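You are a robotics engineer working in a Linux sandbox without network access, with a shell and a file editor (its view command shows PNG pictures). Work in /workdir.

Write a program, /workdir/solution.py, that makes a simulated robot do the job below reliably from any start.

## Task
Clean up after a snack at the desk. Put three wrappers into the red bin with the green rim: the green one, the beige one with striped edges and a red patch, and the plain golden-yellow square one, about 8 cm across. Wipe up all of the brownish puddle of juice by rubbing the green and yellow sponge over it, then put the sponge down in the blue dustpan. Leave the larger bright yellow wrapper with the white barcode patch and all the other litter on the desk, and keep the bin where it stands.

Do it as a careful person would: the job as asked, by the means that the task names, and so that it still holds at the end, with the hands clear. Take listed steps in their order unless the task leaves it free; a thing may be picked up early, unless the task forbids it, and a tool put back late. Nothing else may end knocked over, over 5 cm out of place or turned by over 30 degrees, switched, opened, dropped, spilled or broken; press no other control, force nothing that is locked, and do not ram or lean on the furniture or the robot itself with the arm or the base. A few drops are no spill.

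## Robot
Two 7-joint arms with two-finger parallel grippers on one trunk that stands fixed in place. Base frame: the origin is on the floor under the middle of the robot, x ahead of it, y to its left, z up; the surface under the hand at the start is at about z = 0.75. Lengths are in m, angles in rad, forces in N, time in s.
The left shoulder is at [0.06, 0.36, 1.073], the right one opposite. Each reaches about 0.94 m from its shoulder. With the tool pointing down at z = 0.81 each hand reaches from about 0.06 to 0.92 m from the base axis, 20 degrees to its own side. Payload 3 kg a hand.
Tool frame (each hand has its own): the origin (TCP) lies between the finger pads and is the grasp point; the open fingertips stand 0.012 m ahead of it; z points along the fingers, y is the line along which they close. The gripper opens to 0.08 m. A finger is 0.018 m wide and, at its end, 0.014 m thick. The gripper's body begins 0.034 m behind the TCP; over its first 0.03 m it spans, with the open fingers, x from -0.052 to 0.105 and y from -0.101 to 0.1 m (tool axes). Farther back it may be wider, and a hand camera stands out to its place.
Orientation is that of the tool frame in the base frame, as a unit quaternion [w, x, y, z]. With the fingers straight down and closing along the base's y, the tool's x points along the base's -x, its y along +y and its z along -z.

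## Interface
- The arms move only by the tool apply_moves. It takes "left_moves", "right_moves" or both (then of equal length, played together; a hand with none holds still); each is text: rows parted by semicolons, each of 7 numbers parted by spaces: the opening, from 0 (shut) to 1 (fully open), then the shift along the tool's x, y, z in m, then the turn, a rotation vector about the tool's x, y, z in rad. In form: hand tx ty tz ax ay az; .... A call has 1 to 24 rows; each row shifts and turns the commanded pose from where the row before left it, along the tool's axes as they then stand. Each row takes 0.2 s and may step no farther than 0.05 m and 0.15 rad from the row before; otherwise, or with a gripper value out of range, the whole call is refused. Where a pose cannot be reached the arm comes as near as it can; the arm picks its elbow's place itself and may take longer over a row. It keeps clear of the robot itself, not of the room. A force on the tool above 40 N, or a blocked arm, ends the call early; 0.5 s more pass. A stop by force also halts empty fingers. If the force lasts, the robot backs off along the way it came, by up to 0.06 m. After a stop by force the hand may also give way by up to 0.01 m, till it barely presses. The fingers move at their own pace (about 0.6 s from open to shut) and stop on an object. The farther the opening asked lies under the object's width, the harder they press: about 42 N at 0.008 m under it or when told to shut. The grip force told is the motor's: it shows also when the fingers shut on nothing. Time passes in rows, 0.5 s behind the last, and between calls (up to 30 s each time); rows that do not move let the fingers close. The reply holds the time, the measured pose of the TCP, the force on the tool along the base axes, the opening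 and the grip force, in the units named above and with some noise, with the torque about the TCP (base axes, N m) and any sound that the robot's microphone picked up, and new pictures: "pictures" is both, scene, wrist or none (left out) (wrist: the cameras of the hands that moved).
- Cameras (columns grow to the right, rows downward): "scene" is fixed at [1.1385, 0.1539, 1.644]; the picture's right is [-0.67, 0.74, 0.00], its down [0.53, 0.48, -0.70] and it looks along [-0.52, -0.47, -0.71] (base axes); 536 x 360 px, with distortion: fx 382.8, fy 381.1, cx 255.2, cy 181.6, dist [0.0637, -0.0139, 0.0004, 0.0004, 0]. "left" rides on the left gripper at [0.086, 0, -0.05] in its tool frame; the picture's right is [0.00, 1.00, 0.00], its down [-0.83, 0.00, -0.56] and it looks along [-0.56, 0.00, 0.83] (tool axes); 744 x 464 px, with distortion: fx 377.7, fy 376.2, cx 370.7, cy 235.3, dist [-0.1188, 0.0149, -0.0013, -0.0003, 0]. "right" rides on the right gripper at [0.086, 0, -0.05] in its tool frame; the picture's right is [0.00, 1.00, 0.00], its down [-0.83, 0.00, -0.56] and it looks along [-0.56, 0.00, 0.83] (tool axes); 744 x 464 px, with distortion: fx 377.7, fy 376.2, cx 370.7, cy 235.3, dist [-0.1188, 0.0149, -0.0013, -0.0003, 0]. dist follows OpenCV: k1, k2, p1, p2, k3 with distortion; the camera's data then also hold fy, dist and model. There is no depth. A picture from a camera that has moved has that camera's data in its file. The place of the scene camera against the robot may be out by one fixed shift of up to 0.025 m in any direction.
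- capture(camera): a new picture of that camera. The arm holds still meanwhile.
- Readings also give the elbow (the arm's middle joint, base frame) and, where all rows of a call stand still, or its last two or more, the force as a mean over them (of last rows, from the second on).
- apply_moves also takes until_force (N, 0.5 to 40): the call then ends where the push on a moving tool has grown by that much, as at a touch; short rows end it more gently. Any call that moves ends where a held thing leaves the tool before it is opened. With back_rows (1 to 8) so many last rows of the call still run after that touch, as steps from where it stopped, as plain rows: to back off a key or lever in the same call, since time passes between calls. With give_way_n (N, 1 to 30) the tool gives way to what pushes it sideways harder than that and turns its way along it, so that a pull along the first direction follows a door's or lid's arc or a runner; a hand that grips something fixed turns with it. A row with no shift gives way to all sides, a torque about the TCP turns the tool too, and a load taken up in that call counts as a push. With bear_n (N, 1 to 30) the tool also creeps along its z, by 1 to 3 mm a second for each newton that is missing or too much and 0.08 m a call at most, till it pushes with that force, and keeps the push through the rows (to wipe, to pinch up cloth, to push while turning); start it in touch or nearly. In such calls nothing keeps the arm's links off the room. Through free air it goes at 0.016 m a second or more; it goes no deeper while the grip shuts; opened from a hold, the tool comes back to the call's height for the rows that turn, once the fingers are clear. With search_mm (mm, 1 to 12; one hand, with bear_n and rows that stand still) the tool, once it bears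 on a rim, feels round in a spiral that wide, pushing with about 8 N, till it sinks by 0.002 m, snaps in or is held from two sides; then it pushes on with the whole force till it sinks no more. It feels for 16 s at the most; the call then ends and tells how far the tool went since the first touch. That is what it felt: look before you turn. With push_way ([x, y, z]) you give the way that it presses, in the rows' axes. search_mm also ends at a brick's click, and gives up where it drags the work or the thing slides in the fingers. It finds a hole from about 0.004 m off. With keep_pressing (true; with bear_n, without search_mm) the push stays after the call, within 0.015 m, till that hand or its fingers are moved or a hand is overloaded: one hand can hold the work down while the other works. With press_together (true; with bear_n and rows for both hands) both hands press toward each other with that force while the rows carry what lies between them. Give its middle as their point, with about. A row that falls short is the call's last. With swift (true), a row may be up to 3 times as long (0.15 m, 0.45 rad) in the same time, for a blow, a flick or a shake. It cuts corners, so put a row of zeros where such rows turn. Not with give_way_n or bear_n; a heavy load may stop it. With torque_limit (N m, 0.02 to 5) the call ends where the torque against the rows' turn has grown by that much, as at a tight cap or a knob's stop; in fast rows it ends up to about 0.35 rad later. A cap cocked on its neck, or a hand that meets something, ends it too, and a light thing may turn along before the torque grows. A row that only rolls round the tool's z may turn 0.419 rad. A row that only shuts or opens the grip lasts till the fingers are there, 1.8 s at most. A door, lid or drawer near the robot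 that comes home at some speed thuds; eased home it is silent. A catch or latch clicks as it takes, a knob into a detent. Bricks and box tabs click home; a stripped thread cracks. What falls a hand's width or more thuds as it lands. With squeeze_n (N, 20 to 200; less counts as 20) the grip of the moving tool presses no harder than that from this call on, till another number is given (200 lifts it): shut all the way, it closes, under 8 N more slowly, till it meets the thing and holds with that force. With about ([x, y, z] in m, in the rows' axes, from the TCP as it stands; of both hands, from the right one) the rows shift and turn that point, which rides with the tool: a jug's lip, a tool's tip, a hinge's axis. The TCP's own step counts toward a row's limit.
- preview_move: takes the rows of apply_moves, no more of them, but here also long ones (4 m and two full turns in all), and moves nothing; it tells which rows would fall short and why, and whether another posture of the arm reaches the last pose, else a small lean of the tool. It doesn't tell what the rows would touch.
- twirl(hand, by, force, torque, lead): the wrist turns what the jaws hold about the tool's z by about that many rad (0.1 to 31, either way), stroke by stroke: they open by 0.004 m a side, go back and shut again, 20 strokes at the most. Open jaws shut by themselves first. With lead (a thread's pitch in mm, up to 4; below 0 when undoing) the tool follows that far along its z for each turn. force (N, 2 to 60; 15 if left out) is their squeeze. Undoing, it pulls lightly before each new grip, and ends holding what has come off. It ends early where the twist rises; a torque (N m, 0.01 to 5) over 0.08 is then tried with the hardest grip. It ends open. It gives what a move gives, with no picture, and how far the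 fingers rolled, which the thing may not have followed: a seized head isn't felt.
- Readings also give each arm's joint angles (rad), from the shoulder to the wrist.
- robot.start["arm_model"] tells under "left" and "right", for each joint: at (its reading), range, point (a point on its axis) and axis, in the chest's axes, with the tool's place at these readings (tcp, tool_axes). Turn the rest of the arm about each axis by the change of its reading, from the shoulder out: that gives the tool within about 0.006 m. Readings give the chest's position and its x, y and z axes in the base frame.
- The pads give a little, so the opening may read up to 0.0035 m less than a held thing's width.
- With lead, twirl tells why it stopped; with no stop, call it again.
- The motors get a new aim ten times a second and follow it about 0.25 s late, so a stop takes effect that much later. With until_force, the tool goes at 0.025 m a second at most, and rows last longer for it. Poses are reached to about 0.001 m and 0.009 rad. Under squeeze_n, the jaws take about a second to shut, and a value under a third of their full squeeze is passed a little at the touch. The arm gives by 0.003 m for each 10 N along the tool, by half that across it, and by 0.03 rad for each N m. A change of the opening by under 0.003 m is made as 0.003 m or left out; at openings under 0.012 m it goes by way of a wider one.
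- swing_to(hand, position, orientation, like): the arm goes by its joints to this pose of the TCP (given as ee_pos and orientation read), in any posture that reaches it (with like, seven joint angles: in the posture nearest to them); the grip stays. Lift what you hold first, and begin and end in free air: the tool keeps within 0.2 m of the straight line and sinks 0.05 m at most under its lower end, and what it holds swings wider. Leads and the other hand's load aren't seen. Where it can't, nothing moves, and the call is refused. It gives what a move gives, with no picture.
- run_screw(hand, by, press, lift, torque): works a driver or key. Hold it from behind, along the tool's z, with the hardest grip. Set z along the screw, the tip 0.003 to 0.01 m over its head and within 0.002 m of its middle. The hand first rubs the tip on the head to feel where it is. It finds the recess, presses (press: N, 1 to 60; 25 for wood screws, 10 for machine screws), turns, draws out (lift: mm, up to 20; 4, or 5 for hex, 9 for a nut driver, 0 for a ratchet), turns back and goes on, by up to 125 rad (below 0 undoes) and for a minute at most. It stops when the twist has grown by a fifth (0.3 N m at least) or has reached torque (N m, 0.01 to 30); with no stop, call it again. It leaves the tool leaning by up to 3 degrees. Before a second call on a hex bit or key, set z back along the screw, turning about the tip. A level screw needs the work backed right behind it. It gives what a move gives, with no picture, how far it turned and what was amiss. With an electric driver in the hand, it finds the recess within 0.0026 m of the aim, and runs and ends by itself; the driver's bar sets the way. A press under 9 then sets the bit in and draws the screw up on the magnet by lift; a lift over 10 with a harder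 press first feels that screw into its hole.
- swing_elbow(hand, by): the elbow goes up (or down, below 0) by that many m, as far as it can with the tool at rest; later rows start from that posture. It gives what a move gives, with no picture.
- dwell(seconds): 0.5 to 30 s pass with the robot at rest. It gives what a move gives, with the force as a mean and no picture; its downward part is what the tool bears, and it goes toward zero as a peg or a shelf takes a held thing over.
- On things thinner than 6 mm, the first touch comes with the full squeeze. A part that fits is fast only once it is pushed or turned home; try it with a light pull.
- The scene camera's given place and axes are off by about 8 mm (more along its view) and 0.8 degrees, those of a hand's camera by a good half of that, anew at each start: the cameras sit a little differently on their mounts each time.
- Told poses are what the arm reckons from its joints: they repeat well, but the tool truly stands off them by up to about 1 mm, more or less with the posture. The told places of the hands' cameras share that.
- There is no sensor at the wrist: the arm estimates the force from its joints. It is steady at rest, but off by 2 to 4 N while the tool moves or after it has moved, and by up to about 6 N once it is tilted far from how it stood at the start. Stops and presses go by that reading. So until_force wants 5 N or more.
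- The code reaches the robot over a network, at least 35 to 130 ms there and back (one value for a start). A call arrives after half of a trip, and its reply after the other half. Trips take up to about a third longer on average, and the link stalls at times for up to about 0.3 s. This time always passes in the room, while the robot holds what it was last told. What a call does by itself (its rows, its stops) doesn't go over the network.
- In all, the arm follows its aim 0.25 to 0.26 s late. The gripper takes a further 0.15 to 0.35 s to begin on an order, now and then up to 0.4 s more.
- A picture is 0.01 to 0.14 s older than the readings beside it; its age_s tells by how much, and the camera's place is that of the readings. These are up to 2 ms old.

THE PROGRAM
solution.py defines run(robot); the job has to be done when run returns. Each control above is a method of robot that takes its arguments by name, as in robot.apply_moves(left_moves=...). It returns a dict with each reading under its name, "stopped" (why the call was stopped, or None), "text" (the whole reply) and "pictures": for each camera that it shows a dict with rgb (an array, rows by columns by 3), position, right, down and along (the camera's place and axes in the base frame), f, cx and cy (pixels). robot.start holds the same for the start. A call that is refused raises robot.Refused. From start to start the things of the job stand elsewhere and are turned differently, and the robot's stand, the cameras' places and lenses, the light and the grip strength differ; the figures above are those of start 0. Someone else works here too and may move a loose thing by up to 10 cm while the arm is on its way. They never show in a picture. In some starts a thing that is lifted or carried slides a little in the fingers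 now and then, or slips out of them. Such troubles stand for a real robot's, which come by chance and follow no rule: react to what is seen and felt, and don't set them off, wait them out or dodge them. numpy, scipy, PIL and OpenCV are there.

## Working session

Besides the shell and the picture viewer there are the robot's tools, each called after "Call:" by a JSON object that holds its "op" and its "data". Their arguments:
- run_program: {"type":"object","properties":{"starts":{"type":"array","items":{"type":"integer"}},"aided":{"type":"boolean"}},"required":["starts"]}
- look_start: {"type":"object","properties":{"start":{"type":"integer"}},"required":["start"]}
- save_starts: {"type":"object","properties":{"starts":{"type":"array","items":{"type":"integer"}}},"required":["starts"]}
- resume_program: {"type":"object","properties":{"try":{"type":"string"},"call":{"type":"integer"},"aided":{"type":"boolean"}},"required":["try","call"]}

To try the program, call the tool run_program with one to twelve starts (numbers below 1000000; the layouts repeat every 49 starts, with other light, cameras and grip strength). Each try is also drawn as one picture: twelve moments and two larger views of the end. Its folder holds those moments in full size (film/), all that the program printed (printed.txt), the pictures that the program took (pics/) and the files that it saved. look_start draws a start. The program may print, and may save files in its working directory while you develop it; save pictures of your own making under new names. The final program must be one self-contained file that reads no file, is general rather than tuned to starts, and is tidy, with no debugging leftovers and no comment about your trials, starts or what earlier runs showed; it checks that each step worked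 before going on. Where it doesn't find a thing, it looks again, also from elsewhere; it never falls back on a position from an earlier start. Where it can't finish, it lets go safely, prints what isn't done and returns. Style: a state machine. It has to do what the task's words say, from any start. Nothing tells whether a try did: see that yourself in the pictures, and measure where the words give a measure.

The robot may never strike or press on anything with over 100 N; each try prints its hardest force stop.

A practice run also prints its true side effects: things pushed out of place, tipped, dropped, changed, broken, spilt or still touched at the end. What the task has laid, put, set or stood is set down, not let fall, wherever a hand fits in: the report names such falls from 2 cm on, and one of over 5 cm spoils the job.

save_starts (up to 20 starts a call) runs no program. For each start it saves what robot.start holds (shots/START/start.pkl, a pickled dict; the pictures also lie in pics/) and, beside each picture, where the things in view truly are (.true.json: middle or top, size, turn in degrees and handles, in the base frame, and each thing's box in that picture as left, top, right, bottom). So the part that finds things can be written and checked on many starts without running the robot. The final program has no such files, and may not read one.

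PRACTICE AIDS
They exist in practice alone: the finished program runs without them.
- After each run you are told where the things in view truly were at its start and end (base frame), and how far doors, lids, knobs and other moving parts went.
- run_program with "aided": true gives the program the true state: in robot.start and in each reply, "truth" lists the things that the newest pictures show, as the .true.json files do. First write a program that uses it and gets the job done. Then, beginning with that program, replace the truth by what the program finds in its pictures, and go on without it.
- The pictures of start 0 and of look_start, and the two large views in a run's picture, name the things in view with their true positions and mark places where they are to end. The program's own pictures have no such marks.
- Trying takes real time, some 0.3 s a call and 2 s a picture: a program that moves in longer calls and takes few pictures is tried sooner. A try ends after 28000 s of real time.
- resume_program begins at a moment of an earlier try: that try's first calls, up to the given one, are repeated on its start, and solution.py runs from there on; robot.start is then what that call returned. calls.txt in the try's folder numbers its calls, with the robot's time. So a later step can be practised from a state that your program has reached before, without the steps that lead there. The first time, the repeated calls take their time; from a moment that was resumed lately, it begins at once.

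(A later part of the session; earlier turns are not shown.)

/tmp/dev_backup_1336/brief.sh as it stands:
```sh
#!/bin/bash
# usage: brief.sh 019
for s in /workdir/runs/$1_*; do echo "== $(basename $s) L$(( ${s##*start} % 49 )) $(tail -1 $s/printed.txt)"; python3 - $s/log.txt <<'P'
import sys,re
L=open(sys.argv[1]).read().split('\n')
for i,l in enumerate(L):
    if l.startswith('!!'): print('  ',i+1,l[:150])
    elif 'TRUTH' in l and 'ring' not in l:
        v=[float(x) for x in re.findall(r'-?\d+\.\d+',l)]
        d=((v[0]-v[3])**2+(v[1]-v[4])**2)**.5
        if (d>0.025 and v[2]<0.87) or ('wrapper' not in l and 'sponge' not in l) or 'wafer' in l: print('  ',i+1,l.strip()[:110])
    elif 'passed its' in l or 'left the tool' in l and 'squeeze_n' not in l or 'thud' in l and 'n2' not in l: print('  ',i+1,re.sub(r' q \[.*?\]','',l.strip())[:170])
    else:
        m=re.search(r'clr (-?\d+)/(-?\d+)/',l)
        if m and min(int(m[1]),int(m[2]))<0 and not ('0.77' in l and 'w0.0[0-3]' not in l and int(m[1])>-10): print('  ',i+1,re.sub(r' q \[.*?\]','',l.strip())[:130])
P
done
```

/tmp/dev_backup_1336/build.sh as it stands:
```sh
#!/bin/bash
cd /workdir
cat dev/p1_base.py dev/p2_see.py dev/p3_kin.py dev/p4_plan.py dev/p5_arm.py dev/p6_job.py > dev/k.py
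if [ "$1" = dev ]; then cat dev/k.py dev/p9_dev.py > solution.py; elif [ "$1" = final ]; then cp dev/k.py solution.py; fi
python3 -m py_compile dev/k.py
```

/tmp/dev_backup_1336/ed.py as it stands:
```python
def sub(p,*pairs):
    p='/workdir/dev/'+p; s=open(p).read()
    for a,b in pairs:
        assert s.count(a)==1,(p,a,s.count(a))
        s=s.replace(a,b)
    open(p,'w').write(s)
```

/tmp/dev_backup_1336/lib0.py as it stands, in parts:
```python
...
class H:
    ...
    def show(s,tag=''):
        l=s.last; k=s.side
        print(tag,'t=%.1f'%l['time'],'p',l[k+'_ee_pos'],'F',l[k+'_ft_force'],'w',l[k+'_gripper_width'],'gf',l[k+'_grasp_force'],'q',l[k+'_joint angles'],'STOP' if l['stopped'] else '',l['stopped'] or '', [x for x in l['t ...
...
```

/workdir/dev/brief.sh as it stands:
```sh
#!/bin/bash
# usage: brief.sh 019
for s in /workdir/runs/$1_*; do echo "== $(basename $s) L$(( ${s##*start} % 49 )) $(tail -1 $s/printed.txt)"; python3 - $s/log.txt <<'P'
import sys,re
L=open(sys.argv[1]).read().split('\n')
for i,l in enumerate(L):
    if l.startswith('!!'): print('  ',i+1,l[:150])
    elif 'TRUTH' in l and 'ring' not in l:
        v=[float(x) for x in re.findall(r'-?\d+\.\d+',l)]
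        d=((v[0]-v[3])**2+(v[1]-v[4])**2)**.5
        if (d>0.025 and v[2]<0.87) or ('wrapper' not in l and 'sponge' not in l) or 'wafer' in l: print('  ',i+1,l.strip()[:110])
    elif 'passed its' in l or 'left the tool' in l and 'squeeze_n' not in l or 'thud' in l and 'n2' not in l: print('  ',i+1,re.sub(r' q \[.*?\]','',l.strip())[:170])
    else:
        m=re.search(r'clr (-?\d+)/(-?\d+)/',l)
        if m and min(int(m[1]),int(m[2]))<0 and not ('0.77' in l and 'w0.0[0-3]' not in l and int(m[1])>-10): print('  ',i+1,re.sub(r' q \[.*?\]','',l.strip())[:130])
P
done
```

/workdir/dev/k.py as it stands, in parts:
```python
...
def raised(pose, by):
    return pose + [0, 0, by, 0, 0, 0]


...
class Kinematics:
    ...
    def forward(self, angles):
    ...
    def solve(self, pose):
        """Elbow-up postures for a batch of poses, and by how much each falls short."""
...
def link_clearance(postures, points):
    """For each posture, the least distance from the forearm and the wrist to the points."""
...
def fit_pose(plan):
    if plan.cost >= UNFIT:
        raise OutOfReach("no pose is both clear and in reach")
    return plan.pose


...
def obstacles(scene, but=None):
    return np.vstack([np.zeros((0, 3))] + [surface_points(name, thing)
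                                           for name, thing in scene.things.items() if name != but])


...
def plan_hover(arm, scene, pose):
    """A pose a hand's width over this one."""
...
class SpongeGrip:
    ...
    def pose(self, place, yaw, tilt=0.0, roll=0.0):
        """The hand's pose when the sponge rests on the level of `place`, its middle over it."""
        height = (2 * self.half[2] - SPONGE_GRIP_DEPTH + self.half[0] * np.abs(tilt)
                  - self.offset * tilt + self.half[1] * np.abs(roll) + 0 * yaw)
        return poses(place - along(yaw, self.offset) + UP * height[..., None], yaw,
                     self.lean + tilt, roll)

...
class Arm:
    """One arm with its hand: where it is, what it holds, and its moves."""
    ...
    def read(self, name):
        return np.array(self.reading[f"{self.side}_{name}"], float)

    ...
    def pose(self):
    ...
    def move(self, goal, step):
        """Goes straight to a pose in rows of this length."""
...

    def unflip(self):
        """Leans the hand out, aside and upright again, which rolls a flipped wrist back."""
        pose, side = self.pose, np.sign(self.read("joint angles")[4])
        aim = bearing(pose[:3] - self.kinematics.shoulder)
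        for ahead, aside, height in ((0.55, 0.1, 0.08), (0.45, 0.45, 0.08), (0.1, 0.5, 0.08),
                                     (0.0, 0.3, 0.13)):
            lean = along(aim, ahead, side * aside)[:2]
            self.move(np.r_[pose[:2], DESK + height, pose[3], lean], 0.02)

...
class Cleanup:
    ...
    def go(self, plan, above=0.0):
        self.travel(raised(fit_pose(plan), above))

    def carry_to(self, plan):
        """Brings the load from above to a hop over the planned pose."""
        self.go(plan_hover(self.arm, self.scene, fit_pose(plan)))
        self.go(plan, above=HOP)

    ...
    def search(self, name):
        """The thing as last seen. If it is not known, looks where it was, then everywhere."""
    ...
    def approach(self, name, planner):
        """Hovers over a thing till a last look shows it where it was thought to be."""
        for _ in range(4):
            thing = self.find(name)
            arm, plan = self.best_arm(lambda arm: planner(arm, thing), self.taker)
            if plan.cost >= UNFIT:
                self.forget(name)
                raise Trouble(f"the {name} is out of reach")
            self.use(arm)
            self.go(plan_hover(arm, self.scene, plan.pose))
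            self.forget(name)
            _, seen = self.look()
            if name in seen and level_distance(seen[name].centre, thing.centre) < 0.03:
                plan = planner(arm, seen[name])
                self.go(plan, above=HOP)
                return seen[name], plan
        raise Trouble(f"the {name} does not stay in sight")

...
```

```bash
cd /workdir; dev/brief.sh 032; cat dev/ends.py; python3 dev/ends.py 032; cat /tmp/q3.py | head -20
```

```text
== 032_start2451 L1 t=203 calls=87 cpu=26
== 032_start2456 L6 t=204 calls=87 cpu=24
   103 #60 t135.2 r n6 [0.721 0.135 0.800 1.926 0.285 -0.135] F [-0 -0 1] w0.0799 g0 clr -2/99/99
== 032_start2459 L9 t=202 calls=89 cpu=27
== 032_start2465 L15 t=201 calls=88 cpu=27
== 032_start2467 L17 t=204 calls=87 cpu=26
   75 #43 t92.9 r n2 [0.349 -0.054 0.763 0.485 0.009 0.004] F [0 0 -1] w0.0015 g31 clr 46/99/99 {'bear_n': 4, 'squeeze_n': 20} stopped in row 1: passed its limit at 40 N
== 032_start2470 L20 t=199 calls=87 cpu=26
== 032_start2475 L25 t=205 calls=88 cpu=27
== 032_start2477 L27 t=196 calls=84 cpu=25
== 032_start2478 L28 t=194 calls=86 cpu=27
== 032_start2481 L31 t=197 calls=90 cpu=26
== 032_start2492 L42 t=194 calls=85 cpu=27
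== 032_start2495 L45 t=194 calls=85 cpu=25
   105 #62 t134.0 r n2 [0.503 -0.197 0.779 0.287 0.053 0.010] F [1 -1 0] w0.0342 g9 clr 19/37/37  stopped in row 1: the held thing left the tool
"""Montage of each try's last bin look, puddle look and dustpan look."""
import sys,glob,re; sys.path.insert(0,'dev')
import cv2,numpy as np
from looks import looks; from mont import montage
ims=[];lab=[]
for r in sorted(glob.glob('runs/%s_*'%sys.argv[1])):
    L=looks(r)
    for st,crop in (('CHECK_BIN',np.s_[60:360,222:522]),('CHECK_PUDDLE',np.s_[0:300,222:522]),('CHECK_DUSTPAN',np.s_[85:385,222:522])):
        c=[l for l in L if l['state'].startswith(st)]
        ims.append(np.clip(cv2.imread(c[-1]['file'])[crop]*1.25,0,255).astype(np.uint8) if c else np.zeros((300,300,3),np.uint8)); lab.append(r.split('start')[1] if st=='CHECK_BIN' else '')
montage(ims,'view/a.png',9,0.62,lab)
import sys,glob,re,pickle; sys.path.insert(0,'dev')
from k import *
np.set_printoptions(suppress=True,precision=2,linewidth=170)
st=pickle.load(open('shots/0/start.pkl','rb')); K=Kinematics(st,'right')
out=[]
for f in sorted(glob.glob('runs/02[0-5]*/log.txt')+glob.glob('runs/019*/log.txt')):
    t=open(f).read()
    m=re.search(r'^WIPE.*?(?=^CHECK_PUDDLE)',t,re.S|re.M)
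    if not m: continue
    p=re.findall(r'plan_wipe r cost \S+ \[(.*?)\]',m[0])
    if not p: continue
    pose=np.array(p[-1].split(),float); Q=np.array([q.split() for q in re.findall(r' q \[(.*?)\]',m[0])][-6:],float)
    aim=bearing(pose[:3]-K.shoulder); lean=np.r_[pose[4:],0]
    fwd,side=lean@heading(aim),lean@heading(aim+np.pi/2); r=level_distance(pose,K.shoulder)
    up=poses(pose[:3],aim,fwd); M=K.solve(up[None])[0].angles[0]
    out.append((M[5],'%s r%.2f fwd%5.2f side%5.2f yaw%5.2f planar q4 %.2f q6 %5.2f | real q3 %4.1f q4 %.1f q5 %4.1f..%4.1f q6 %4.1f q7 %4.1f'%(f[5:18].replace('start',''),r,fwd,side,pose[3],M[3],M[5],Q[-1,2],Q[-1,3],Q[0,4],Q[-1,4],Q[-1,5],Q[-1,6])))
for _,l in sorted(out): print(l)
```

View /workdir/view/a.png

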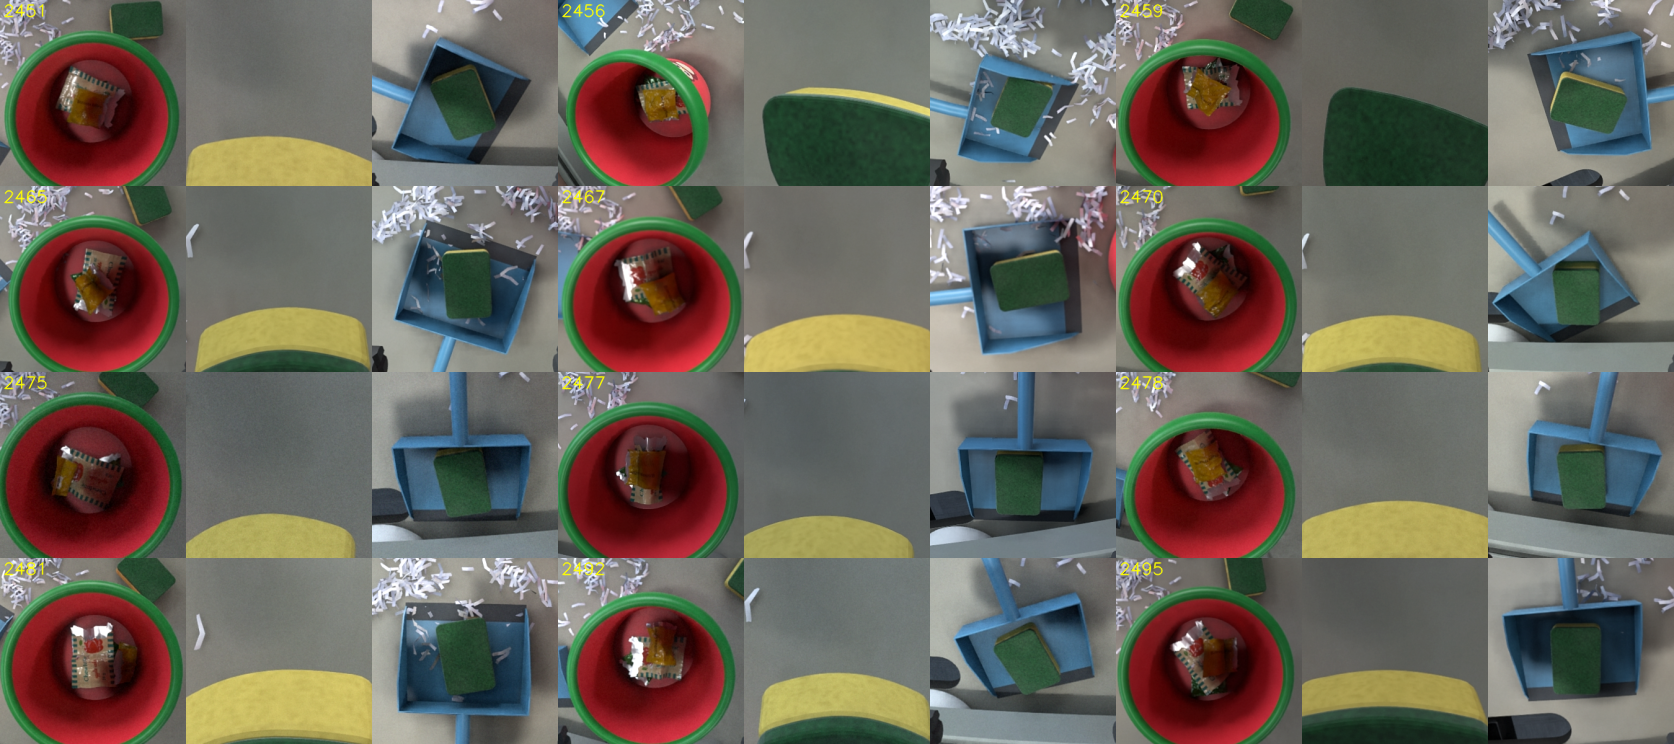

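```bash
cd /workdir; grep -v plan_ runs/032_start2481/log.txt | sed 's/ F \[/ F[/; s/, tumbler[^,]*//; s/, dustpan.*//; s/, sponge.*//' | cut -c1-165 | awk '/^PINCH_WRAPPER beige/{p=1} p' | head -96; sed -i "s#glob.glob('runs/02\[0-5\]\*/log.txt')+glob.glob('runs/019\*/log.txt')#glob.glob('runs/03[1-9]*/log.txt')#" /tmp/q3.py; python3 /tmp/q3.py
```

```text
PINCH_WRAPPER beige wrapper t44
   #23 t47.2 r n7 [0.760 -0.069 1.006 0.006 -0.006 -0.002] F[0 -0 1] w0.0800 g0 clr 60/99/99 q [0.3 0.8 0.1 1.1 -0.1 1.3 0.4]  
   #24 t48.8 r n5 [0.736 0.019 0.873 0.004 0.006 -0.002] F[0 1 1] w0.0800 g0 clr 55/99/99 q [0.4 1.0 0.1 1.1 -0.1 1.1 0.6]  
  LOOK #25 right eye [0.66 0.02 0.92] | rail0.910, beige[0.734 0.013]
   #26 t50.7 r n3 [0.734 0.012 0.789 0.012 -0.006 0.002] F[-2 -0 1] w0.0800 g0 clr 48/60/63 q [0.4 1.1 0.1 1.1 -0.1 1.0 0.5]  
   #27 t53.5 r n15 [0.735 0.012 0.765 0.020 -0.014 0.002] F[-2 -1 0] w0.0800 g0 clr 48/47/52 q [0.4 1.2 0.1 1.0 -0.1 1.0 0.5] {'until_force': 5} stopped in row 11: t
   #28 t58.3 r n2 [0.734 0.012 0.765 0.024 -0.012 -0.000] F[-1 -0 4] w0.0017 g20 clr 48/47/52 q [0.4 1.2 0.1 1.0 -0.1 1.0 0.5] {'bear_n': 4, 'squeeze_n': 20} 
   #29 t59.3 r n2 [0.733 0.012 0.788 0.024 -0.012 -0.000] F[-1 -0 -0] w0.0017 g19 clr 48/60/63 q [0.4 1.1 0.1 1.1 -0.1 1.0 0.5]  
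DISCARD_WRAPPER beige wrapper t59
   #30 t61.5 r n5 [0.737 0.002 0.954 0.024 -0.012 -0.000] F[1 0 1] w0.0017 g20 clr 60/99/99 q [0.4 0.9 0.1 1.1 -0.1 1.2 0.5]  
   #31 t64.7 r n9 [0.738 -0.246 1.119 0.070 -0.231 -0.000] F[-1 0 -0] w0.0017 g20 clr 99/99/99 q [0.1 0.7 0.1 0.9 -0.0 1.8 0.1]  
  LOOK #32 right eye [0.67 -0.25 1.18] | rail0.910, bin[0.680 -0.250] part
   #33 t66.9 r n5 [0.680 -0.248 1.016 -0.271 0.020 -0.017] F[-0 -0 0] w0.0017 g20 clr 94/99/99 q [0.1 0.3 0.0 1.8 -0.0 1.0 0.5]  
   #34 t71.8 r n18 [0.679 -0.249 0.935 -0.277 0.013 -0.008] F[-0 0 1] w0.0017 g20 clr 17/99/99 q [0.1 0.4 0.0 1.9 -0.0 0.8 0.5] {'until_force': 12} 
   #35 t73.6 r n2 [0.679 -0.249 0.935 -0.277 0.013 -0.008] F[-0 0 1] w0.0800 g0 clr 17/99/99 q [0.1 0.4 0.0 1.9 -0.0 0.8 0.5]  
   #36 t75.1 r n5 [0.679 -0.249 0.996 -0.277 0.013 -0.008] F[-1 -0 -0] w0.0800 g0 clr 52/99/99 q [0.1 0.3 0.0 1.9 -0.0 1.0 0.5]  
CHECK_BIN beige wrapper t75
   #37 t77.7 r n7 [0.680 -0.249 1.137 0.119 -0.437 -0.050] F[-0 -2 -1] w0.0800 g0 clr 99/99/99 q [0.1 0.6 0.1 0.9 -0.0 2.0 0.1]  
  LOOK #38 right eye [0.63 -0.26 1.21] | rail0.910, bin[0.680 -0.249]
  DEBUG [0.0, 13.6, 0.0, 157.5, 0.1, 0.7, 0.0, 4.4, 1.4, 0.0, 0.2, 3.6]
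PINCH_WRAPPER golden wrapper t78
   #39 t80.5 r n7 [0.500 -0.094 1.164 0.435 -0.444 -0.229] F[0 0 0] w0.0800 g0 clr 99/99/99 q [0.3 0.2 0.3 1.5 -0.0 1.9 0.1]  
  LOOK #40 right eye [0.45 -0.11 1.24] | rail0.910, bin[0.680 -0.249] part
   #41 t84.5 r n11 [0.318 -0.005 0.875 0.497 -0.004 0.007] F[1 -1 2] w0.0800 g0 clr 99/99/99 q [0.5 0.1 0.4 2.6 -0.0 0.5 0.5]  
  LOOK #42 right eye [0.25 -0.04 0.92] | rail0.910, golden[0.314 -0.012]
   #43 t86.3 r n3 [0.314 -0.012 0.788 0.481 0.003 0.003] F[-0 -2 2] w0.0800 g0 clr 72/99/99 q [0.6 0.3 0.3 2.6 -0.4 0.2 0.7]  
   #44 t88.7 r n15 [0.314 -0.012 0.765 0.478 0.005 0.003] F[-1 1 0] w0.0800 g0 clr 49/99/99 q [0.7 0.4 0.2 2.6 -0.4 0.2 0.8] {'until_force': 5} stopped in row 9: tou
   #45 t92.9 r n2 [0.314 -0.012 0.765 0.485 0.006 0.001] F[-1 -0 4] w0.0017 g20 clr 48/99/99 q [0.7 0.4 0.2 2.6 -0.4 0.2 0.8] {'bear_n': 4, 'squeeze_n': 20} 
   #46 t93.8 r n2 [0.314 -0.012 0.788 0.485 0.006 0.001] F[-1 -1 -0] w0.0016 g20 clr 72/99/99 q [0.6 0.3 0.3 2.6 -0.4 0.2 0.7]  
DISCARD_WRAPPER golden wrapper t94
   #47 t96.4 r n7 [0.474 -0.070 0.957 0.485 0.005 0.003] F[-1 -1 -0] w0.0015 g19 clr 76/99/99 q [0.3 0.0 0.3 2.4 -0.0 0.8 0.1]  
   #48 t99.0 r n10 [0.733 -0.228 1.123 0.299 -0.205 -0.092] F[0 -1 1] w0.0015 g19 clr 99/99/99 q [0.1 0.7 0.1 0.9 -0.1 1.8 -0.1]  
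  LOOK #49 right eye [0.67 -0.25 1.18] | rail0.910, bin[0.680 -0.250] part
   #50 t101.1 r n4 [0.682 -0.248 1.016 0.551 -0.031 -0.017] F[2 -1 1] w0.0015 g19 clr 93/99/99 q [0.0 0.3 0.2 1.8 -0.1 1.1 -0.3]  
   #51 t105.2 r n18 [0.682 -0.249 0.937 0.553 -0.022 -0.017] F[0 -0 2] w0.0015 g19 clr 18/99/99 q [0.0 0.4 0.2 1.9 -0.1 0.9 -0.3] {'until_force': 12} 
   #52 t107.0 r n2 [0.682 -0.249 0.937 0.553 -0.022 -0.017] F[0 -0 2] w0.0800 g0 clr 18/99/99 q [0.0 0.4 0.2 1.9 -0.1 0.9 -0.3]  
   #53 t108.3 r n4 [0.682 -0.249 0.998 0.553 -0.022 -0.017] F[-0 -1 1] w0.0800 g0 clr 53/99/99 q [0.0 0.3 0.2 1.8 -0.1 1.0 -0.3]  
CHECK_BIN golden wrapper t108
   #54 t110.4 r n6 [0.681 -0.240 1.136 0.322 -0.413 -0.175] F[-0 -1 -1] w0.0800 g0 clr 99/99/99 q [0.1 0.7 0.1 0.9 -0.2 2.0 -0.1]  
  LOOK #55 right eye [0.63 -0.25 1.21] | rail0.910, bin[0.679 -0.248]
  DEBUG [0.0, 16.4, 0.0, 150.0, 0.1, 0.8, 0.1, 5.0, 4.5, 0.0, 0.2, 4.4]
TAKE_SPONGE puddle t110
   #56 t113.7 r n9 [0.703 -0.520 1.042 -0.163 -0.458 0.051] F[0 -1 2] w0.0800 g0 clr 99/99/99 q [-0.2 0.8 -0.0 0.9 -0.0 1.9 -0.1]  
  LOOK #57 right eye [0.65 -0.51 1.12] | rail0.910
   #58 t117.0 r n10 [0.542 -0.219 1.023 0.153 -0.487 -0.096] F[1 0 1] w0.0800 g0 clr 64/99/99 q [0.1 0.2 0.2 1.9 0.0 1.6 0.1]  
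  LOOK #59 right eye [0.49 -0.23 1.10] | rail0.910
   #60 t123.7 r n13 [0.454 -0.218 0.957 0.898 0.293 0.217] F[-0 -1 1] w0.0800 g0 clr 66/99/99 q [0.3 -0.3 0.1 2.8 0.5 0.3 -0.9]  
   #61 t124.8 r n2 [0.465 -0.215 0.890 0.899 0.297 0.223] F[1 -2 -0] w0.0800 g0 clr 26/99/99 q [0.6 -0.0 -0.1 2.8 1.0 0.1 -1.4]  
  LOOK #62 right eye [0.41 -0.29 0.90] | rail0.910
   #63 t127.0 r n5 [0.498 -0.218 0.801 0.870 0.285 0.199] F[-1 -1 1] w0.0800 g0 clr 3/87/99 q [0.5 0.4 -0.0 2.4 1.7 0.0 -2.1]  
   #64 t128.9 r n7 [0.499 -0.217 0.776 0.879 0.284 0.213] F[-1 -2 0] w0.0800 g0 clr -8/53/99 q [0.5 0.4 -0.0 2.4 1.9 0.1 -2.3] {'until_force': 5} 
   #65 t131.5 r n2 [0.499 -0.217 0.777 0.870 0.282 0.204] F[0 -2 4] w0.0340 g9 clr -1/56/99 q [0.5 0.4 -0.0 2.4 1.9 0.1 -2.3] {'squeeze_n': 200} 
   #66 t132.5 r n2 [0.499 -0.217 0.801 0.870 0.279 0.205] F[0 -0 -1] w0.0339 g8 clr 11/87/99 q [0.4 0.4 0.0 2.4 1.7 0.0 -2.1]  
WIPE puddle t132
   #67 t134.6 r n3 [0.449 -0.217 0.802 0.870 0.284 0.205] F[3 0 2] w0.0339 g8 clr 53/98/99 q [0.6 0.3 -0.0 2.5 2.1 0.0 -2.4]  
   #68 t139.9 r n24 [0.376 -0.225 0.874 3.384 -0.188 -0.146] F[0 -0 -2] w0.0339 g8 clr 73/99/99 q [0.8 -0.1 -0.4 2.7 -0.1 0.7 -2.8]  
   #69 t141.3 r n4 [0.363 -0.225 0.887 3.808 -0.270 -0.210] F[0 0 2] w0.0339 g8 clr 90/99/99 q [0.8 -0.1 -0.4 2.7 -0.2 0.9 -3.2]  
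   #70 t142.4 r n3 [0.362 -0.228 0.800 3.803 -0.273 -0.208] F[1 -0 2] w0.0339 g8 clr 60/99/99 q [0.9 0.2 -0.4 2.7 0.0 0.6 -3.4]  
   #71 t144.8 r n9 [0.361 -0.225 0.775 3.802 -0.260 -0.208] F[-1 -0 6] w0.0341 g9 clr 35/99/99 q [0.9 0.3 -0.4 2.7 0.1 0.5 -3.4] {'until_force': 12} 
   #72 t150.2 r n24 [0.346 -0.236 0.773 3.797 -0.273 -0.201] F[-1 4 6] w0.0342 g10 clr 33/99/99 q [0.9 0.2 -0.4 2.7 0.1 0.5 -3.4]  
   #73 t155.5 r n24 [0.348 -0.239 0.773 3.802 -0.263 -0.211] F[2 -1 5] w0.0341 g9 clr 33/99/99 q [0.8 0.2 -0.4 2.7 0.0 0.5 -3.4]  
   #74 t160.9 r n24 [0.346 -0.237 0.774 3.805 -0.266 -0.209] F[0 1 5] w0.0341 g9 clr 34/99/99 q [0.9 0.2 -0.4 2.8 0.1 0.5 -3.4]  
   #75 t166.2 r n24 [0.349 -0.238 0.773 3.801 -0.272 -0.212] F[2 -2 4] w0.0341 g10 clr 32/99/99 q [0.9 0.3 -0.4 2.7 0.1 0.5 -3.4]  
   #76 t167.2 r n2 [0.348 -0.239 0.796 3.803 -0.271 -0.214] F[0 -0 -0] w0.0339 g8 clr 55/99/99 q [0.9 0.2 -0.4 2.8 -0.0 0.6 -3.3]  
CHECK_PUDDLE puddle t167
   #77 t172.8 r n24 [0.411 -0.197 0.865 0.909 -0.199 -0.122] F[0 -0 -1] w0.0338 g9 clr 41/99/99 q [1.0 0.0 -0.6 2.6 0.0 0.7 -0.5]  
   #78 t174.0 r n3 [0.418 -0.192 0.874 0.544 -0.183 -0.113] F[-1 -1 0] w0.0338 g9 clr 57/99/99 q [1.0 0.0 -0.6 2.6 -0.0 0.7 -0.1]  
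  LOOK #79 right eye [0.36 -0.23 0.93] | rail0.910
  DEBUG (0, 37, 1015)
STOW_SPONGE sponge t174
   #80 t177.6 r n6 [0.475 -0.364 0.928 0.544 -0.179 -0.110] F[-1 -1 0] w0.0339 g9 clr 63/99/99 q [0.9 -0.1 -0.9 2.5 -0.2 0.9 -0.3]  
   #81 t180.9 r n10 [0.772 -0.537 0.983 -0.135 -0.201 0.028] F[1 0 -1] w0.0339 g9 clr 99/99/99 q [0.1 1.0 -0.7 0.9 0.5 1.6 -0.3]  
  LOOK #82 right eye [0.70 -0.53 1.04] | rail0.910
   #83 t184.3 r n5 [0.694 -0.526 0.890 -0.215 0.319 -0.077] F[-0 0 1] w0.0339 g9 clr 55/84/90 q [0.5 0.6 -0.7 2.0 0.8 0.4 -0.6]  
   #84 t185.9 r n5 [0.694 -0.526 0.804 -0.218 0.331 -0.079] F[0 -0 2] w0.0339 g9 clr 50/13/37 q [0.3 0.8 -0.5 1.9 1.0 0.3 -0.8]  
   #85 t188.4 r n9 [0.694 -0.526 0.779 -0.220 0.325 -0.074] F[-1 -2 4] w0.0340 g10 clr 29/-3/32 q [0.3 0.8 -0.5 1.9 1.1 0.3 -0.8] {'until_force': 5} stopped in row 9
   #86 t189.8 r n2 [0.695 -0.525 0.779 -0.218 0.326 -0.074] F[-2 -2 1] w0.0740 g0 clr 20/-5/32 q [0.3 0.8 -0.5 1.9 1.1 0.3 -0.8]  
   #87 t190.8 r n2 [0.694 -0.526 0.807 -0.220 0.325 -0.074] F[-2 -1 0] w0.0740 g0 clr 34/16/38 q [0.3 0.8 -0.5 1.9 1.0 0.3 -0.8]  
CHECK_DUSTPAN sponge t191
   #88 t193.2 r n7 [0.707 -0.526 1.003 -0.217 -0.470 0.088] F[1 0 -0] w0.0800 g0 clr 99/99/99 q [0.1 1.0 -0.7 0.9 0.5 1.9 -0.2]  
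  LOOK #89 right eye [0.66 -0.51 1.08] | rail0.910
FINISH sponge t193
   #90 t196.7 r n12 [0.380 -0.433 1.199 0.004 0.004 -0.004] F[0 -2 -0] w0.0800 g0 clr 99/99/99 q [0.6 -0.9 -0.5 2.4 -0.4 1.6 0.2]  
032_2495 r0.32 fwd 0.00 side 0.06 yaw 1.96 planar q4 2.92 q6  0.01 | real q3  0.5 q4 2.9 q5  0.0.. 0.0 q6  0.1 q7 -1.5
031_713/ r0.32 fwd 0.00 side-0.03 yaw-1.02 planar q4 2.92 q6  0.01 | real q3 -0.1 q4 2.9 q5 -0.5..-0.2 q6  0.1 q7  1.6
031_712/ r0.36 fwd-0.00 side 0.00 yaw 2.02 planar q4 2.80 q6  0.09 | real q3  0.4 q4 2.8 q5 -0.5..-0.4 q6  0.2 q7 -1.3
031_709/ r0.36 fwd-0.00 side-0.00 yaw 1.43 planar q4 2.80 q6  0.09 | real q3  0.2 q4 2.8 q5 -0.3..-0.2 q6  0.2 q7 -0.9
031_710/ r0.41 fwd 0.00 side-0.00 yaw-1.17 planar q4 2.66 q6  0.17 | real q3  0.1 q4 2.7 q5 -0.1..-0.1 q6  0.2 q7  1.5
031_704/ r0.41 fwd 0.00 side 0.00 yaw 2.01 planar q4 2.66 q6  0.17 | real q3  0.2 q4 2.7 q5 -0.3..-0.2 q6  0.2 q7 -1.5
032_2451 r0.32 fwd-0.12 side 0.37 yaw 2.29 planar q4 2.86 q6  0.21 | real q3 -0.4 q4 2.8 q5  1.0.. 0.9 q6  0.5 q7 -2.8
031_703/ r0.35 fwd-0.10 side 0.21 yaw 2.25 planar q4 2.78 q6  0.23 | real q3  0.7 q4 2.8 q5  0.2.. 0.3 q6  0.3 q7 -2.3
032_2477 r0.34 fwd-0.15 side 0.06 yaw 3.16 planar q4 2.78 q6  0.29 | real q3  0.3 q4 2.9 q5  0.0.. 0.1 q6  0.3 q7 -2.8
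032_2478 r0.37 fwd-0.15 side 0.28 yaw 2.42 planar q4 2.70 q6  0.33 | real q3 -0.2 q4 2.7 q5  0.7.. 0.7 q6  0.5 q7 -2.7
032_2470 r0.36 fwd-0.16 side-0.02 yaw 3.52 planar q4 2.72 q6  0.34 | real q3  0.6 q4 2.8 q5 -0.5..-0.4 q6  0.4 q7 -3.0
032_2465 r0.37 fwd-0.16 side 0.01 yaw 3.46 planar q4 2.69 q6  0.34 | real q3  0.5 q4 2.8 q5 -0.3..-0.2 q6  0.4 q7 -2.9
032_2467 r0.36 fwd-0.19 side 0.04 yaw 3.14 planar q4 2.71 q6  0.37 | real q3  0.4 q4 2.8 q5 -0.1..-0.1 q6  0.4 q7 -2.9
032_2492 r0.37 fwd-0.20 side 0.03 yaw 3.37 planar q4 2.66 q6  0.41 | real q3  0.4 q4 2.7 q5 -0.2..-0.1 q6  0.4 q7 -2.9
032_2459 r0.42 fwd-0.17 side-0.45 yaw 1.57 planar q4 2.51 q6  0.44 | real q3  0.3 q4 2.4 q5 -0.9..-0.8 q6  0.8 q7 -0.4
032_2475 r0.34 fwd-0.28 side 0.06 yaw 3.34 planar q4 2.72 q6  0.47 | real q3 -0.0 q4 2.8 q5  0.1.. 0.1 q6  0.5 q7 -3.0
031_711/ r0.33 fwd-0.32 side-0.05 yaw 3.71 planar q4 2.71 q6  0.51 | real q3 -0.1 q4 2.8 q5 -0.0..-0.1 q6  0.5 q7 -3.2
032_2481 r0.33 fwd-0.33 side-0.08 yaw 3.80 planar q4 2.70 q6  0.53 | real q3 -0.4 q4 2.8 q5  0.1..-0.0 q6  0.6 q7 -3.3
031_715/ r0.42 fwd-0.24 side 0.36 yaw 2.46 planar q4 2.47 q6  0.55 | real q3 -0.0 q4 2.5 q5  0.6.. 0.6 q6  0.7 q7 -2.7
032_2456 r0.69 fwd-0.07 side-0.22 yaw 1.94 planar q4 1.51 q6  0.83 | real q3 -0.0 q4 1.5 q5 -0.2..-0.2 q6  0.9 q7 -1.0
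```

```bash
cd /workdir; cat /tmp/mk_test.sh; sed -n 82,86p runs/032_start2481/calls.txt | cut -c1-100; ls shots | grep -c .; python3 - <<'P'
import glob,re
# how often does the real posture leave less room than the planned one?
out=[]
for f in sorted(glob.glob('/workdir/runs/0[23]*/log.txt')):
    st=''; worst=None
    for l in open(f):
        if re.match('[A-Z]',l): st=l.split()[0]
        m=re.search(r'clr (-?\d+)/(-?\d+)/(-?\d+) q (\[.*?\])',l)
        if m and int(m[2])<18 and (worst is None or int(m[2])<worst[0]): worst=(int(m[2]),int(m[3]),st,m[4])
    if worst: out.append((worst,f[14:-8]))
for o in sorted(out)[:30]: print(o)
P
```

```text
#!/bin/bash
# usage: mk_test.sh body.py START  -> solution.py = library + body, with the start's arm model embedded
cd /workdir; dev/build.sh
python3 - "$1" "$2" <<'P'
import sys,pickle
st=pickle.load(open('/workdir/shots/%s/start.pkl'%sys.argv[2],'rb'))
import numpy as np
def plain(x):
    if isinstance(x,dict): return {k:plain(v) for k,v in x.items()}
    if isinstance(x,(list,tuple,np.ndarray)): return [plain(v) for v in x]
    if isinstance(x,np.generic): return x.item()
    return x
extra={k:plain(st[k]) for k in ('arm_model','chest position','chest axes')}
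open('/workdir/solution.py','w').write(open('/workdir/dev/k.py').read()+'\n\nEXTRA=%r\n'%extra+'''
np.set_printoptions(suppress=True,precision=2,linewidth=170)
class _R:
    def __init__(s,r): s.r=r; s.start={**EXTRA,**r.start}
    def __getattr__(s,n): return getattr(s.r,n)
def show(a,t=''): print(t,a.pose,a.read('joint angles'),a.read('elbow'),a.reading.get('stopped'))
'''+open(sys.argv[1]).read())
P
82 181.0 s capture
83 184.3 s apply_moves
84 185.9 s apply_moves
85 188.4 s apply_moves
86 189.8 s apply_moves
140
((-5, 32, 'STOW_SPONGE', '[0.3 0.8 -0.5 1.9 1.1 0.3 -0.8]'), '032_start2481')
((-1, 4, 'STOW_SPONGE', '[0.0 1.4 -0.4 0.8 0.8 0.8 -0.7]'), '023_start1988')
((4, 8, 'STOW_SPONGE', '[-0.0 1.4 -0.3 0.7 0.6 0.8 -0.6]'), '032_start2478')
((5, 11, 'STOW_SPONGE', '[-0.2 0.8 -0.1 1.6 0.1 0.5 -0.2]'), '032_start2465')
((6, 6, 'STOW_SPONGE', '[-0.2 1.3 0.0 0.7 0.1 0.9 -0.5]'), '025_start714')
((8, 10, 'STOW_SPONGE', '[-0.2 1.2 -0.0 0.9 0.1 1.0 1.2]'), '031_start710')
((8, 17, 'PINCH_WRAPPER', '[0.2 1.1 0.3 1.1 -0.4 1.1 -0.1]'), '031_start711')
((9, 9, 'PINCH_WRAPPER', '[0.0 0.7 0.1 2.0 -0.2 0.4 0.2]'), '025_start707')
((10, 13, 'STOW_SPONGE', '[-0.1 1.2 -0.1 0.8 0.2 1.1 1.3]'), '023_start1984')
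((10, 21, 'STOW_SPONGE', '[0.2 1.1 -0.7 1.4 0.8 0.9 -0.3]'), '025_start701')
((11, 7, 'STOW_SPONGE', '[-0.4 0.9 0.2 1.4 -0.1 0.8 -1.9]'), '032_start2467')
((12, 6, 'STOW_SPONGE', '[-0.4 1.5 0.7 0.5 -0.6 1.1 -0.4]'), '020_start1512')
((12, 10, 'STOW_SPONGE', '[-0.3 1.4 0.1 0.6 -0.1 0.8 -0.2]'), '032_start2470')
((13, 21, 'PINCH_WRAPPER', '[0.3 1.3 0.2 0.8 -0.3 0.8 -0.0]'), '032_start2459')
((13, 23, 'PINCH_WRAPPER', '[0.3 1.2 0.3 1.0 -0.4 1.0 -0.4]'), '031_start709')
((14, 9, 'STOW_SPONGE', '[0.1 1.1 -0.3 1.2 0.6 0.7 -1.0]'), '032_start2451')
((14, 27, 'STOW_SPONGE', '[-2.9 -1.7 1.6 0.8 1.7 1.4 -0.8]'), '025_start704')
((16, 21, 'PINCH_WRAPPER', '[0.3 1.3 0.2 0.8 -0.2 0.8 -0.1]'), '020_start1479')
((16, 21, 'STOW_SPONGE', '[-0.1 1.4 -0.4 0.6 0.6 0.8 -0.4]'), '025_start706')
((17, 9, 'STOW_SPONGE', '[-0.6 0.9 0.4 1.5 -0.2 0.7 -1.5]'), '031_start703')
((17, 19, 'STOW_SPONGE', '[-0.2 1.3 -0.2 0.8 0.2 1.0 1.7]'), '025_start705')
```

```bash
cd /workdir; cat > /tmp/body.py <<'P'
def run(robot):
    r=_R(robot); a=Arm(r,'right'); a.opening=float(a.read('gripper_width'))-0.0014
    def plan():
        Q,_=a.kinematics.solve(a.pose[None]); print('   planned',Q.angles[0],Q.joints[0,3],'real model elbow',a.kinematics.forward(a.read('joint angles')).joints[0,3])
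    show(a,'start'); plan(); p=a.pose; t=a.reading['time']
    a.reading=robot.swing_elbow(hand='right',by=0.1); show(a,'swung'); print(a.reading['time']-t,a.reading['text'][:300]); plan()
    try:
        a.reading=robot.swing_elbow(hand='right',by=0.1); show(a,'again'); print(a.reading['time']-t,a.reading['text'][:300])
    except robot.Refused as e: print('refused',e)
    a.move(raised(p,-0.085),0.02); show(a,'down'); plan()
P
ls shots/2481 2>/dev/null; /tmp/mk_test.sh /tmp/body.py 31
```

```text
(no output)
```

Call:
{"op": "resume_program", "data": {"try": "032_start2481", "call": 83}}

```text
start 2481: the program ran to its end; ended at 188 s after 3 calls; force stops 0; side effects: sponge is still touched; picture: runs/033_start2481/film.png
truly, at the start (base frame, m): toffee wrapper middle [0.318, -0.013, 0.757], turned -126.0 degrees; red bin middle [0.68, -0.25, 0.849], turned -90.0 degrees; pea snack wrapper middle [0.561, -0.035, 0.755], turned 29.0 degrees; cake wrapper middle [0.734, 0.01, 0.754], turned -135.0 degrees; sponge middle [0.501, -0.212, 0.766]; desk dustpan middle [0.748, -0.54, 0.778], turned -13.0 degrees; green bin ring middle [0.68, -0.25, 0.938], turned -90.0 degrees
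truly, at the end (base frame, m): toffee wrapper middle [0.669, -0.194, 0.772]; red bin middle [0.68, -0.25, 0.849], turned -90.0 degrees; pea snack wrapper middle [0.678, -0.222, 0.759]; cake wrapper middle [0.677, -0.255, 0.765]; sponge middle [0.699, -0.527, 0.79], turned 176.0 degrees; desk dustpan middle [0.748, -0.54, 0.778], turned -13.0 degrees; dented plastic cup middle [0.655, -0.816, 0.789], turned -90.0 degrees; wafer wrapper middle [0.42, -0.393, 0.756], turned -39.0 degrees; green bin ring middle [0.68, -0.25, 0.938], turned -90.0 degrees; fruit chew wrapper middle [0.485, -0.905, 0.754], turned 177.0 degrees
start [ 0.69 -0.53  0.89 -0.22  0.32 -0.08] [ 0.45  0.6  -0.7   2.    0.84  0.45 -0.61] [ 0.29 -0.31  1.3 ] None
   planned [-0.26  0.46  0.01  2.06  0.01  0.3  -0.05] [ 0.27 -0.41  1.32] real model elbow [ 0.29 -0.31  1.3 ]
swung [ 0.69 -0.53  0.89 -0.22  0.32 -0.08] [ 0.22  0.52 -0.46  2.03  0.57  0.36 -0.44] [ 0.28 -0.35  1.31] None
1.1999999999999886 time: 185.5
left_ee_pos: [0.379, 0.4311, 1.1999]
left_orientation: [0.0, 0.001, 1.0, 0.001]
left_ft_force: [-1.3, -0.5, -0.2]
left_wrist_torque: [-0.16, -0.07, -0.25]
left_gripper_width: 0.08
left_grasp_force: 0.1
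left_joint angles: [0.272, -0.794, -0.34, 2.398, -0.243, 1.511, 0.042]
left_elbow: [-0
   planned [-0.26  0.46  0.01  2.06  0.01  0.29 -0.05] [ 0.27 -0.42  1.32] real model elbow [ 0.28 -0.35  1.31]
again [ 0.69 -0.53  0.89 -0.22  0.32 -0.08] [ 0.03  0.48 -0.27  2.05  0.35  0.32 -0.29] [ 0.28 -0.38  1.32] None
2.1999999999999886 time: 186.5
left_ee_pos: [0.3791, 0.4316, 1.1998]
left_orientation: [-0.001, 0.001, 1.0, 0.001]
left_ft_force: [-1.0, 0.8, -0.2]
left_wrist_torque: [-0.37, 0.05, -0.16]
left_gripper_width: 0.08
left_grasp_force: 0.1
left_joint angles: [0.272, -0.794, -0.34, 2.398, -0.243, 1.511, 0.042]
left_elbow: [
down [ 0.69 -0.53  0.81 -0.22  0.32 -0.08] [-0.07  0.66 -0.15  2.    0.42  0.17 -0.36] [ 0.32 -0.39  1.27] None
   planned [-0.26  0.64  0.01  2.02  0.01  0.15 -0.05] [ 0.31 -0.43  1.28] real model elbow [ 0.32 -0.39  1.27]
```

```bash
cd /workdir/dev; python3 - <<'P'
from ed import sub
sub('p5_arm.py',
('''    def unflip(self):
''','''    def raise_elbow(self):
        """Brings an elbow that has drifted aside back up to where the plans take it to be."""
        planned = self.kinematics.solve(self.pose[None])[0].joints[0, 3]
        for _ in range(3):
            elbow = self.read("elbow")
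            if elbow[2] < planned[2] and np.linalg.norm(elbow - planned) > 0.04:
                with suppress(self.robot.Refused):
                    self.reading = self.robot.swing_elbow(hand=self.side, by=0.1)

    def unflip(self):
'''))
sub('p6_job.py',
('''    def carry_to(self, plan):
        """Brings the load from above to a hop over the planned pose."""
        self.go(plan_hover(self.arm, self.scene, fit_pose(plan)))
''','''    def hover_over(self, plan):
        """Goes over the planned pose, with the elbow up if the arm will have little room there."""
        self.go(plan_hover(self.arm, self.scene, fit_pose(plan)))
        postures, _ = self.arm.kinematics.solve(plan.pose[None])
        if link_clearance(postures, obstacles(self.scene))[0] < 0.05:
            self.arm.raise_elbow()

    def carry_to(self, plan):
        """Brings the load from above to a hop over the planned pose."""
        self.hover_over(plan)
'''),
('''            self.go(plan_hover(arm, self.scene, plan.pose))
''','''            self.hover_over(plan)
'''))
P
./build.sh dev; awk 'length>100{print FILENAME": "FNR}' p[1-6]*.py; python3 -m pyflakes k.py 2>&1 | head
```

```text
python3.13: No module named pyflakes
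```

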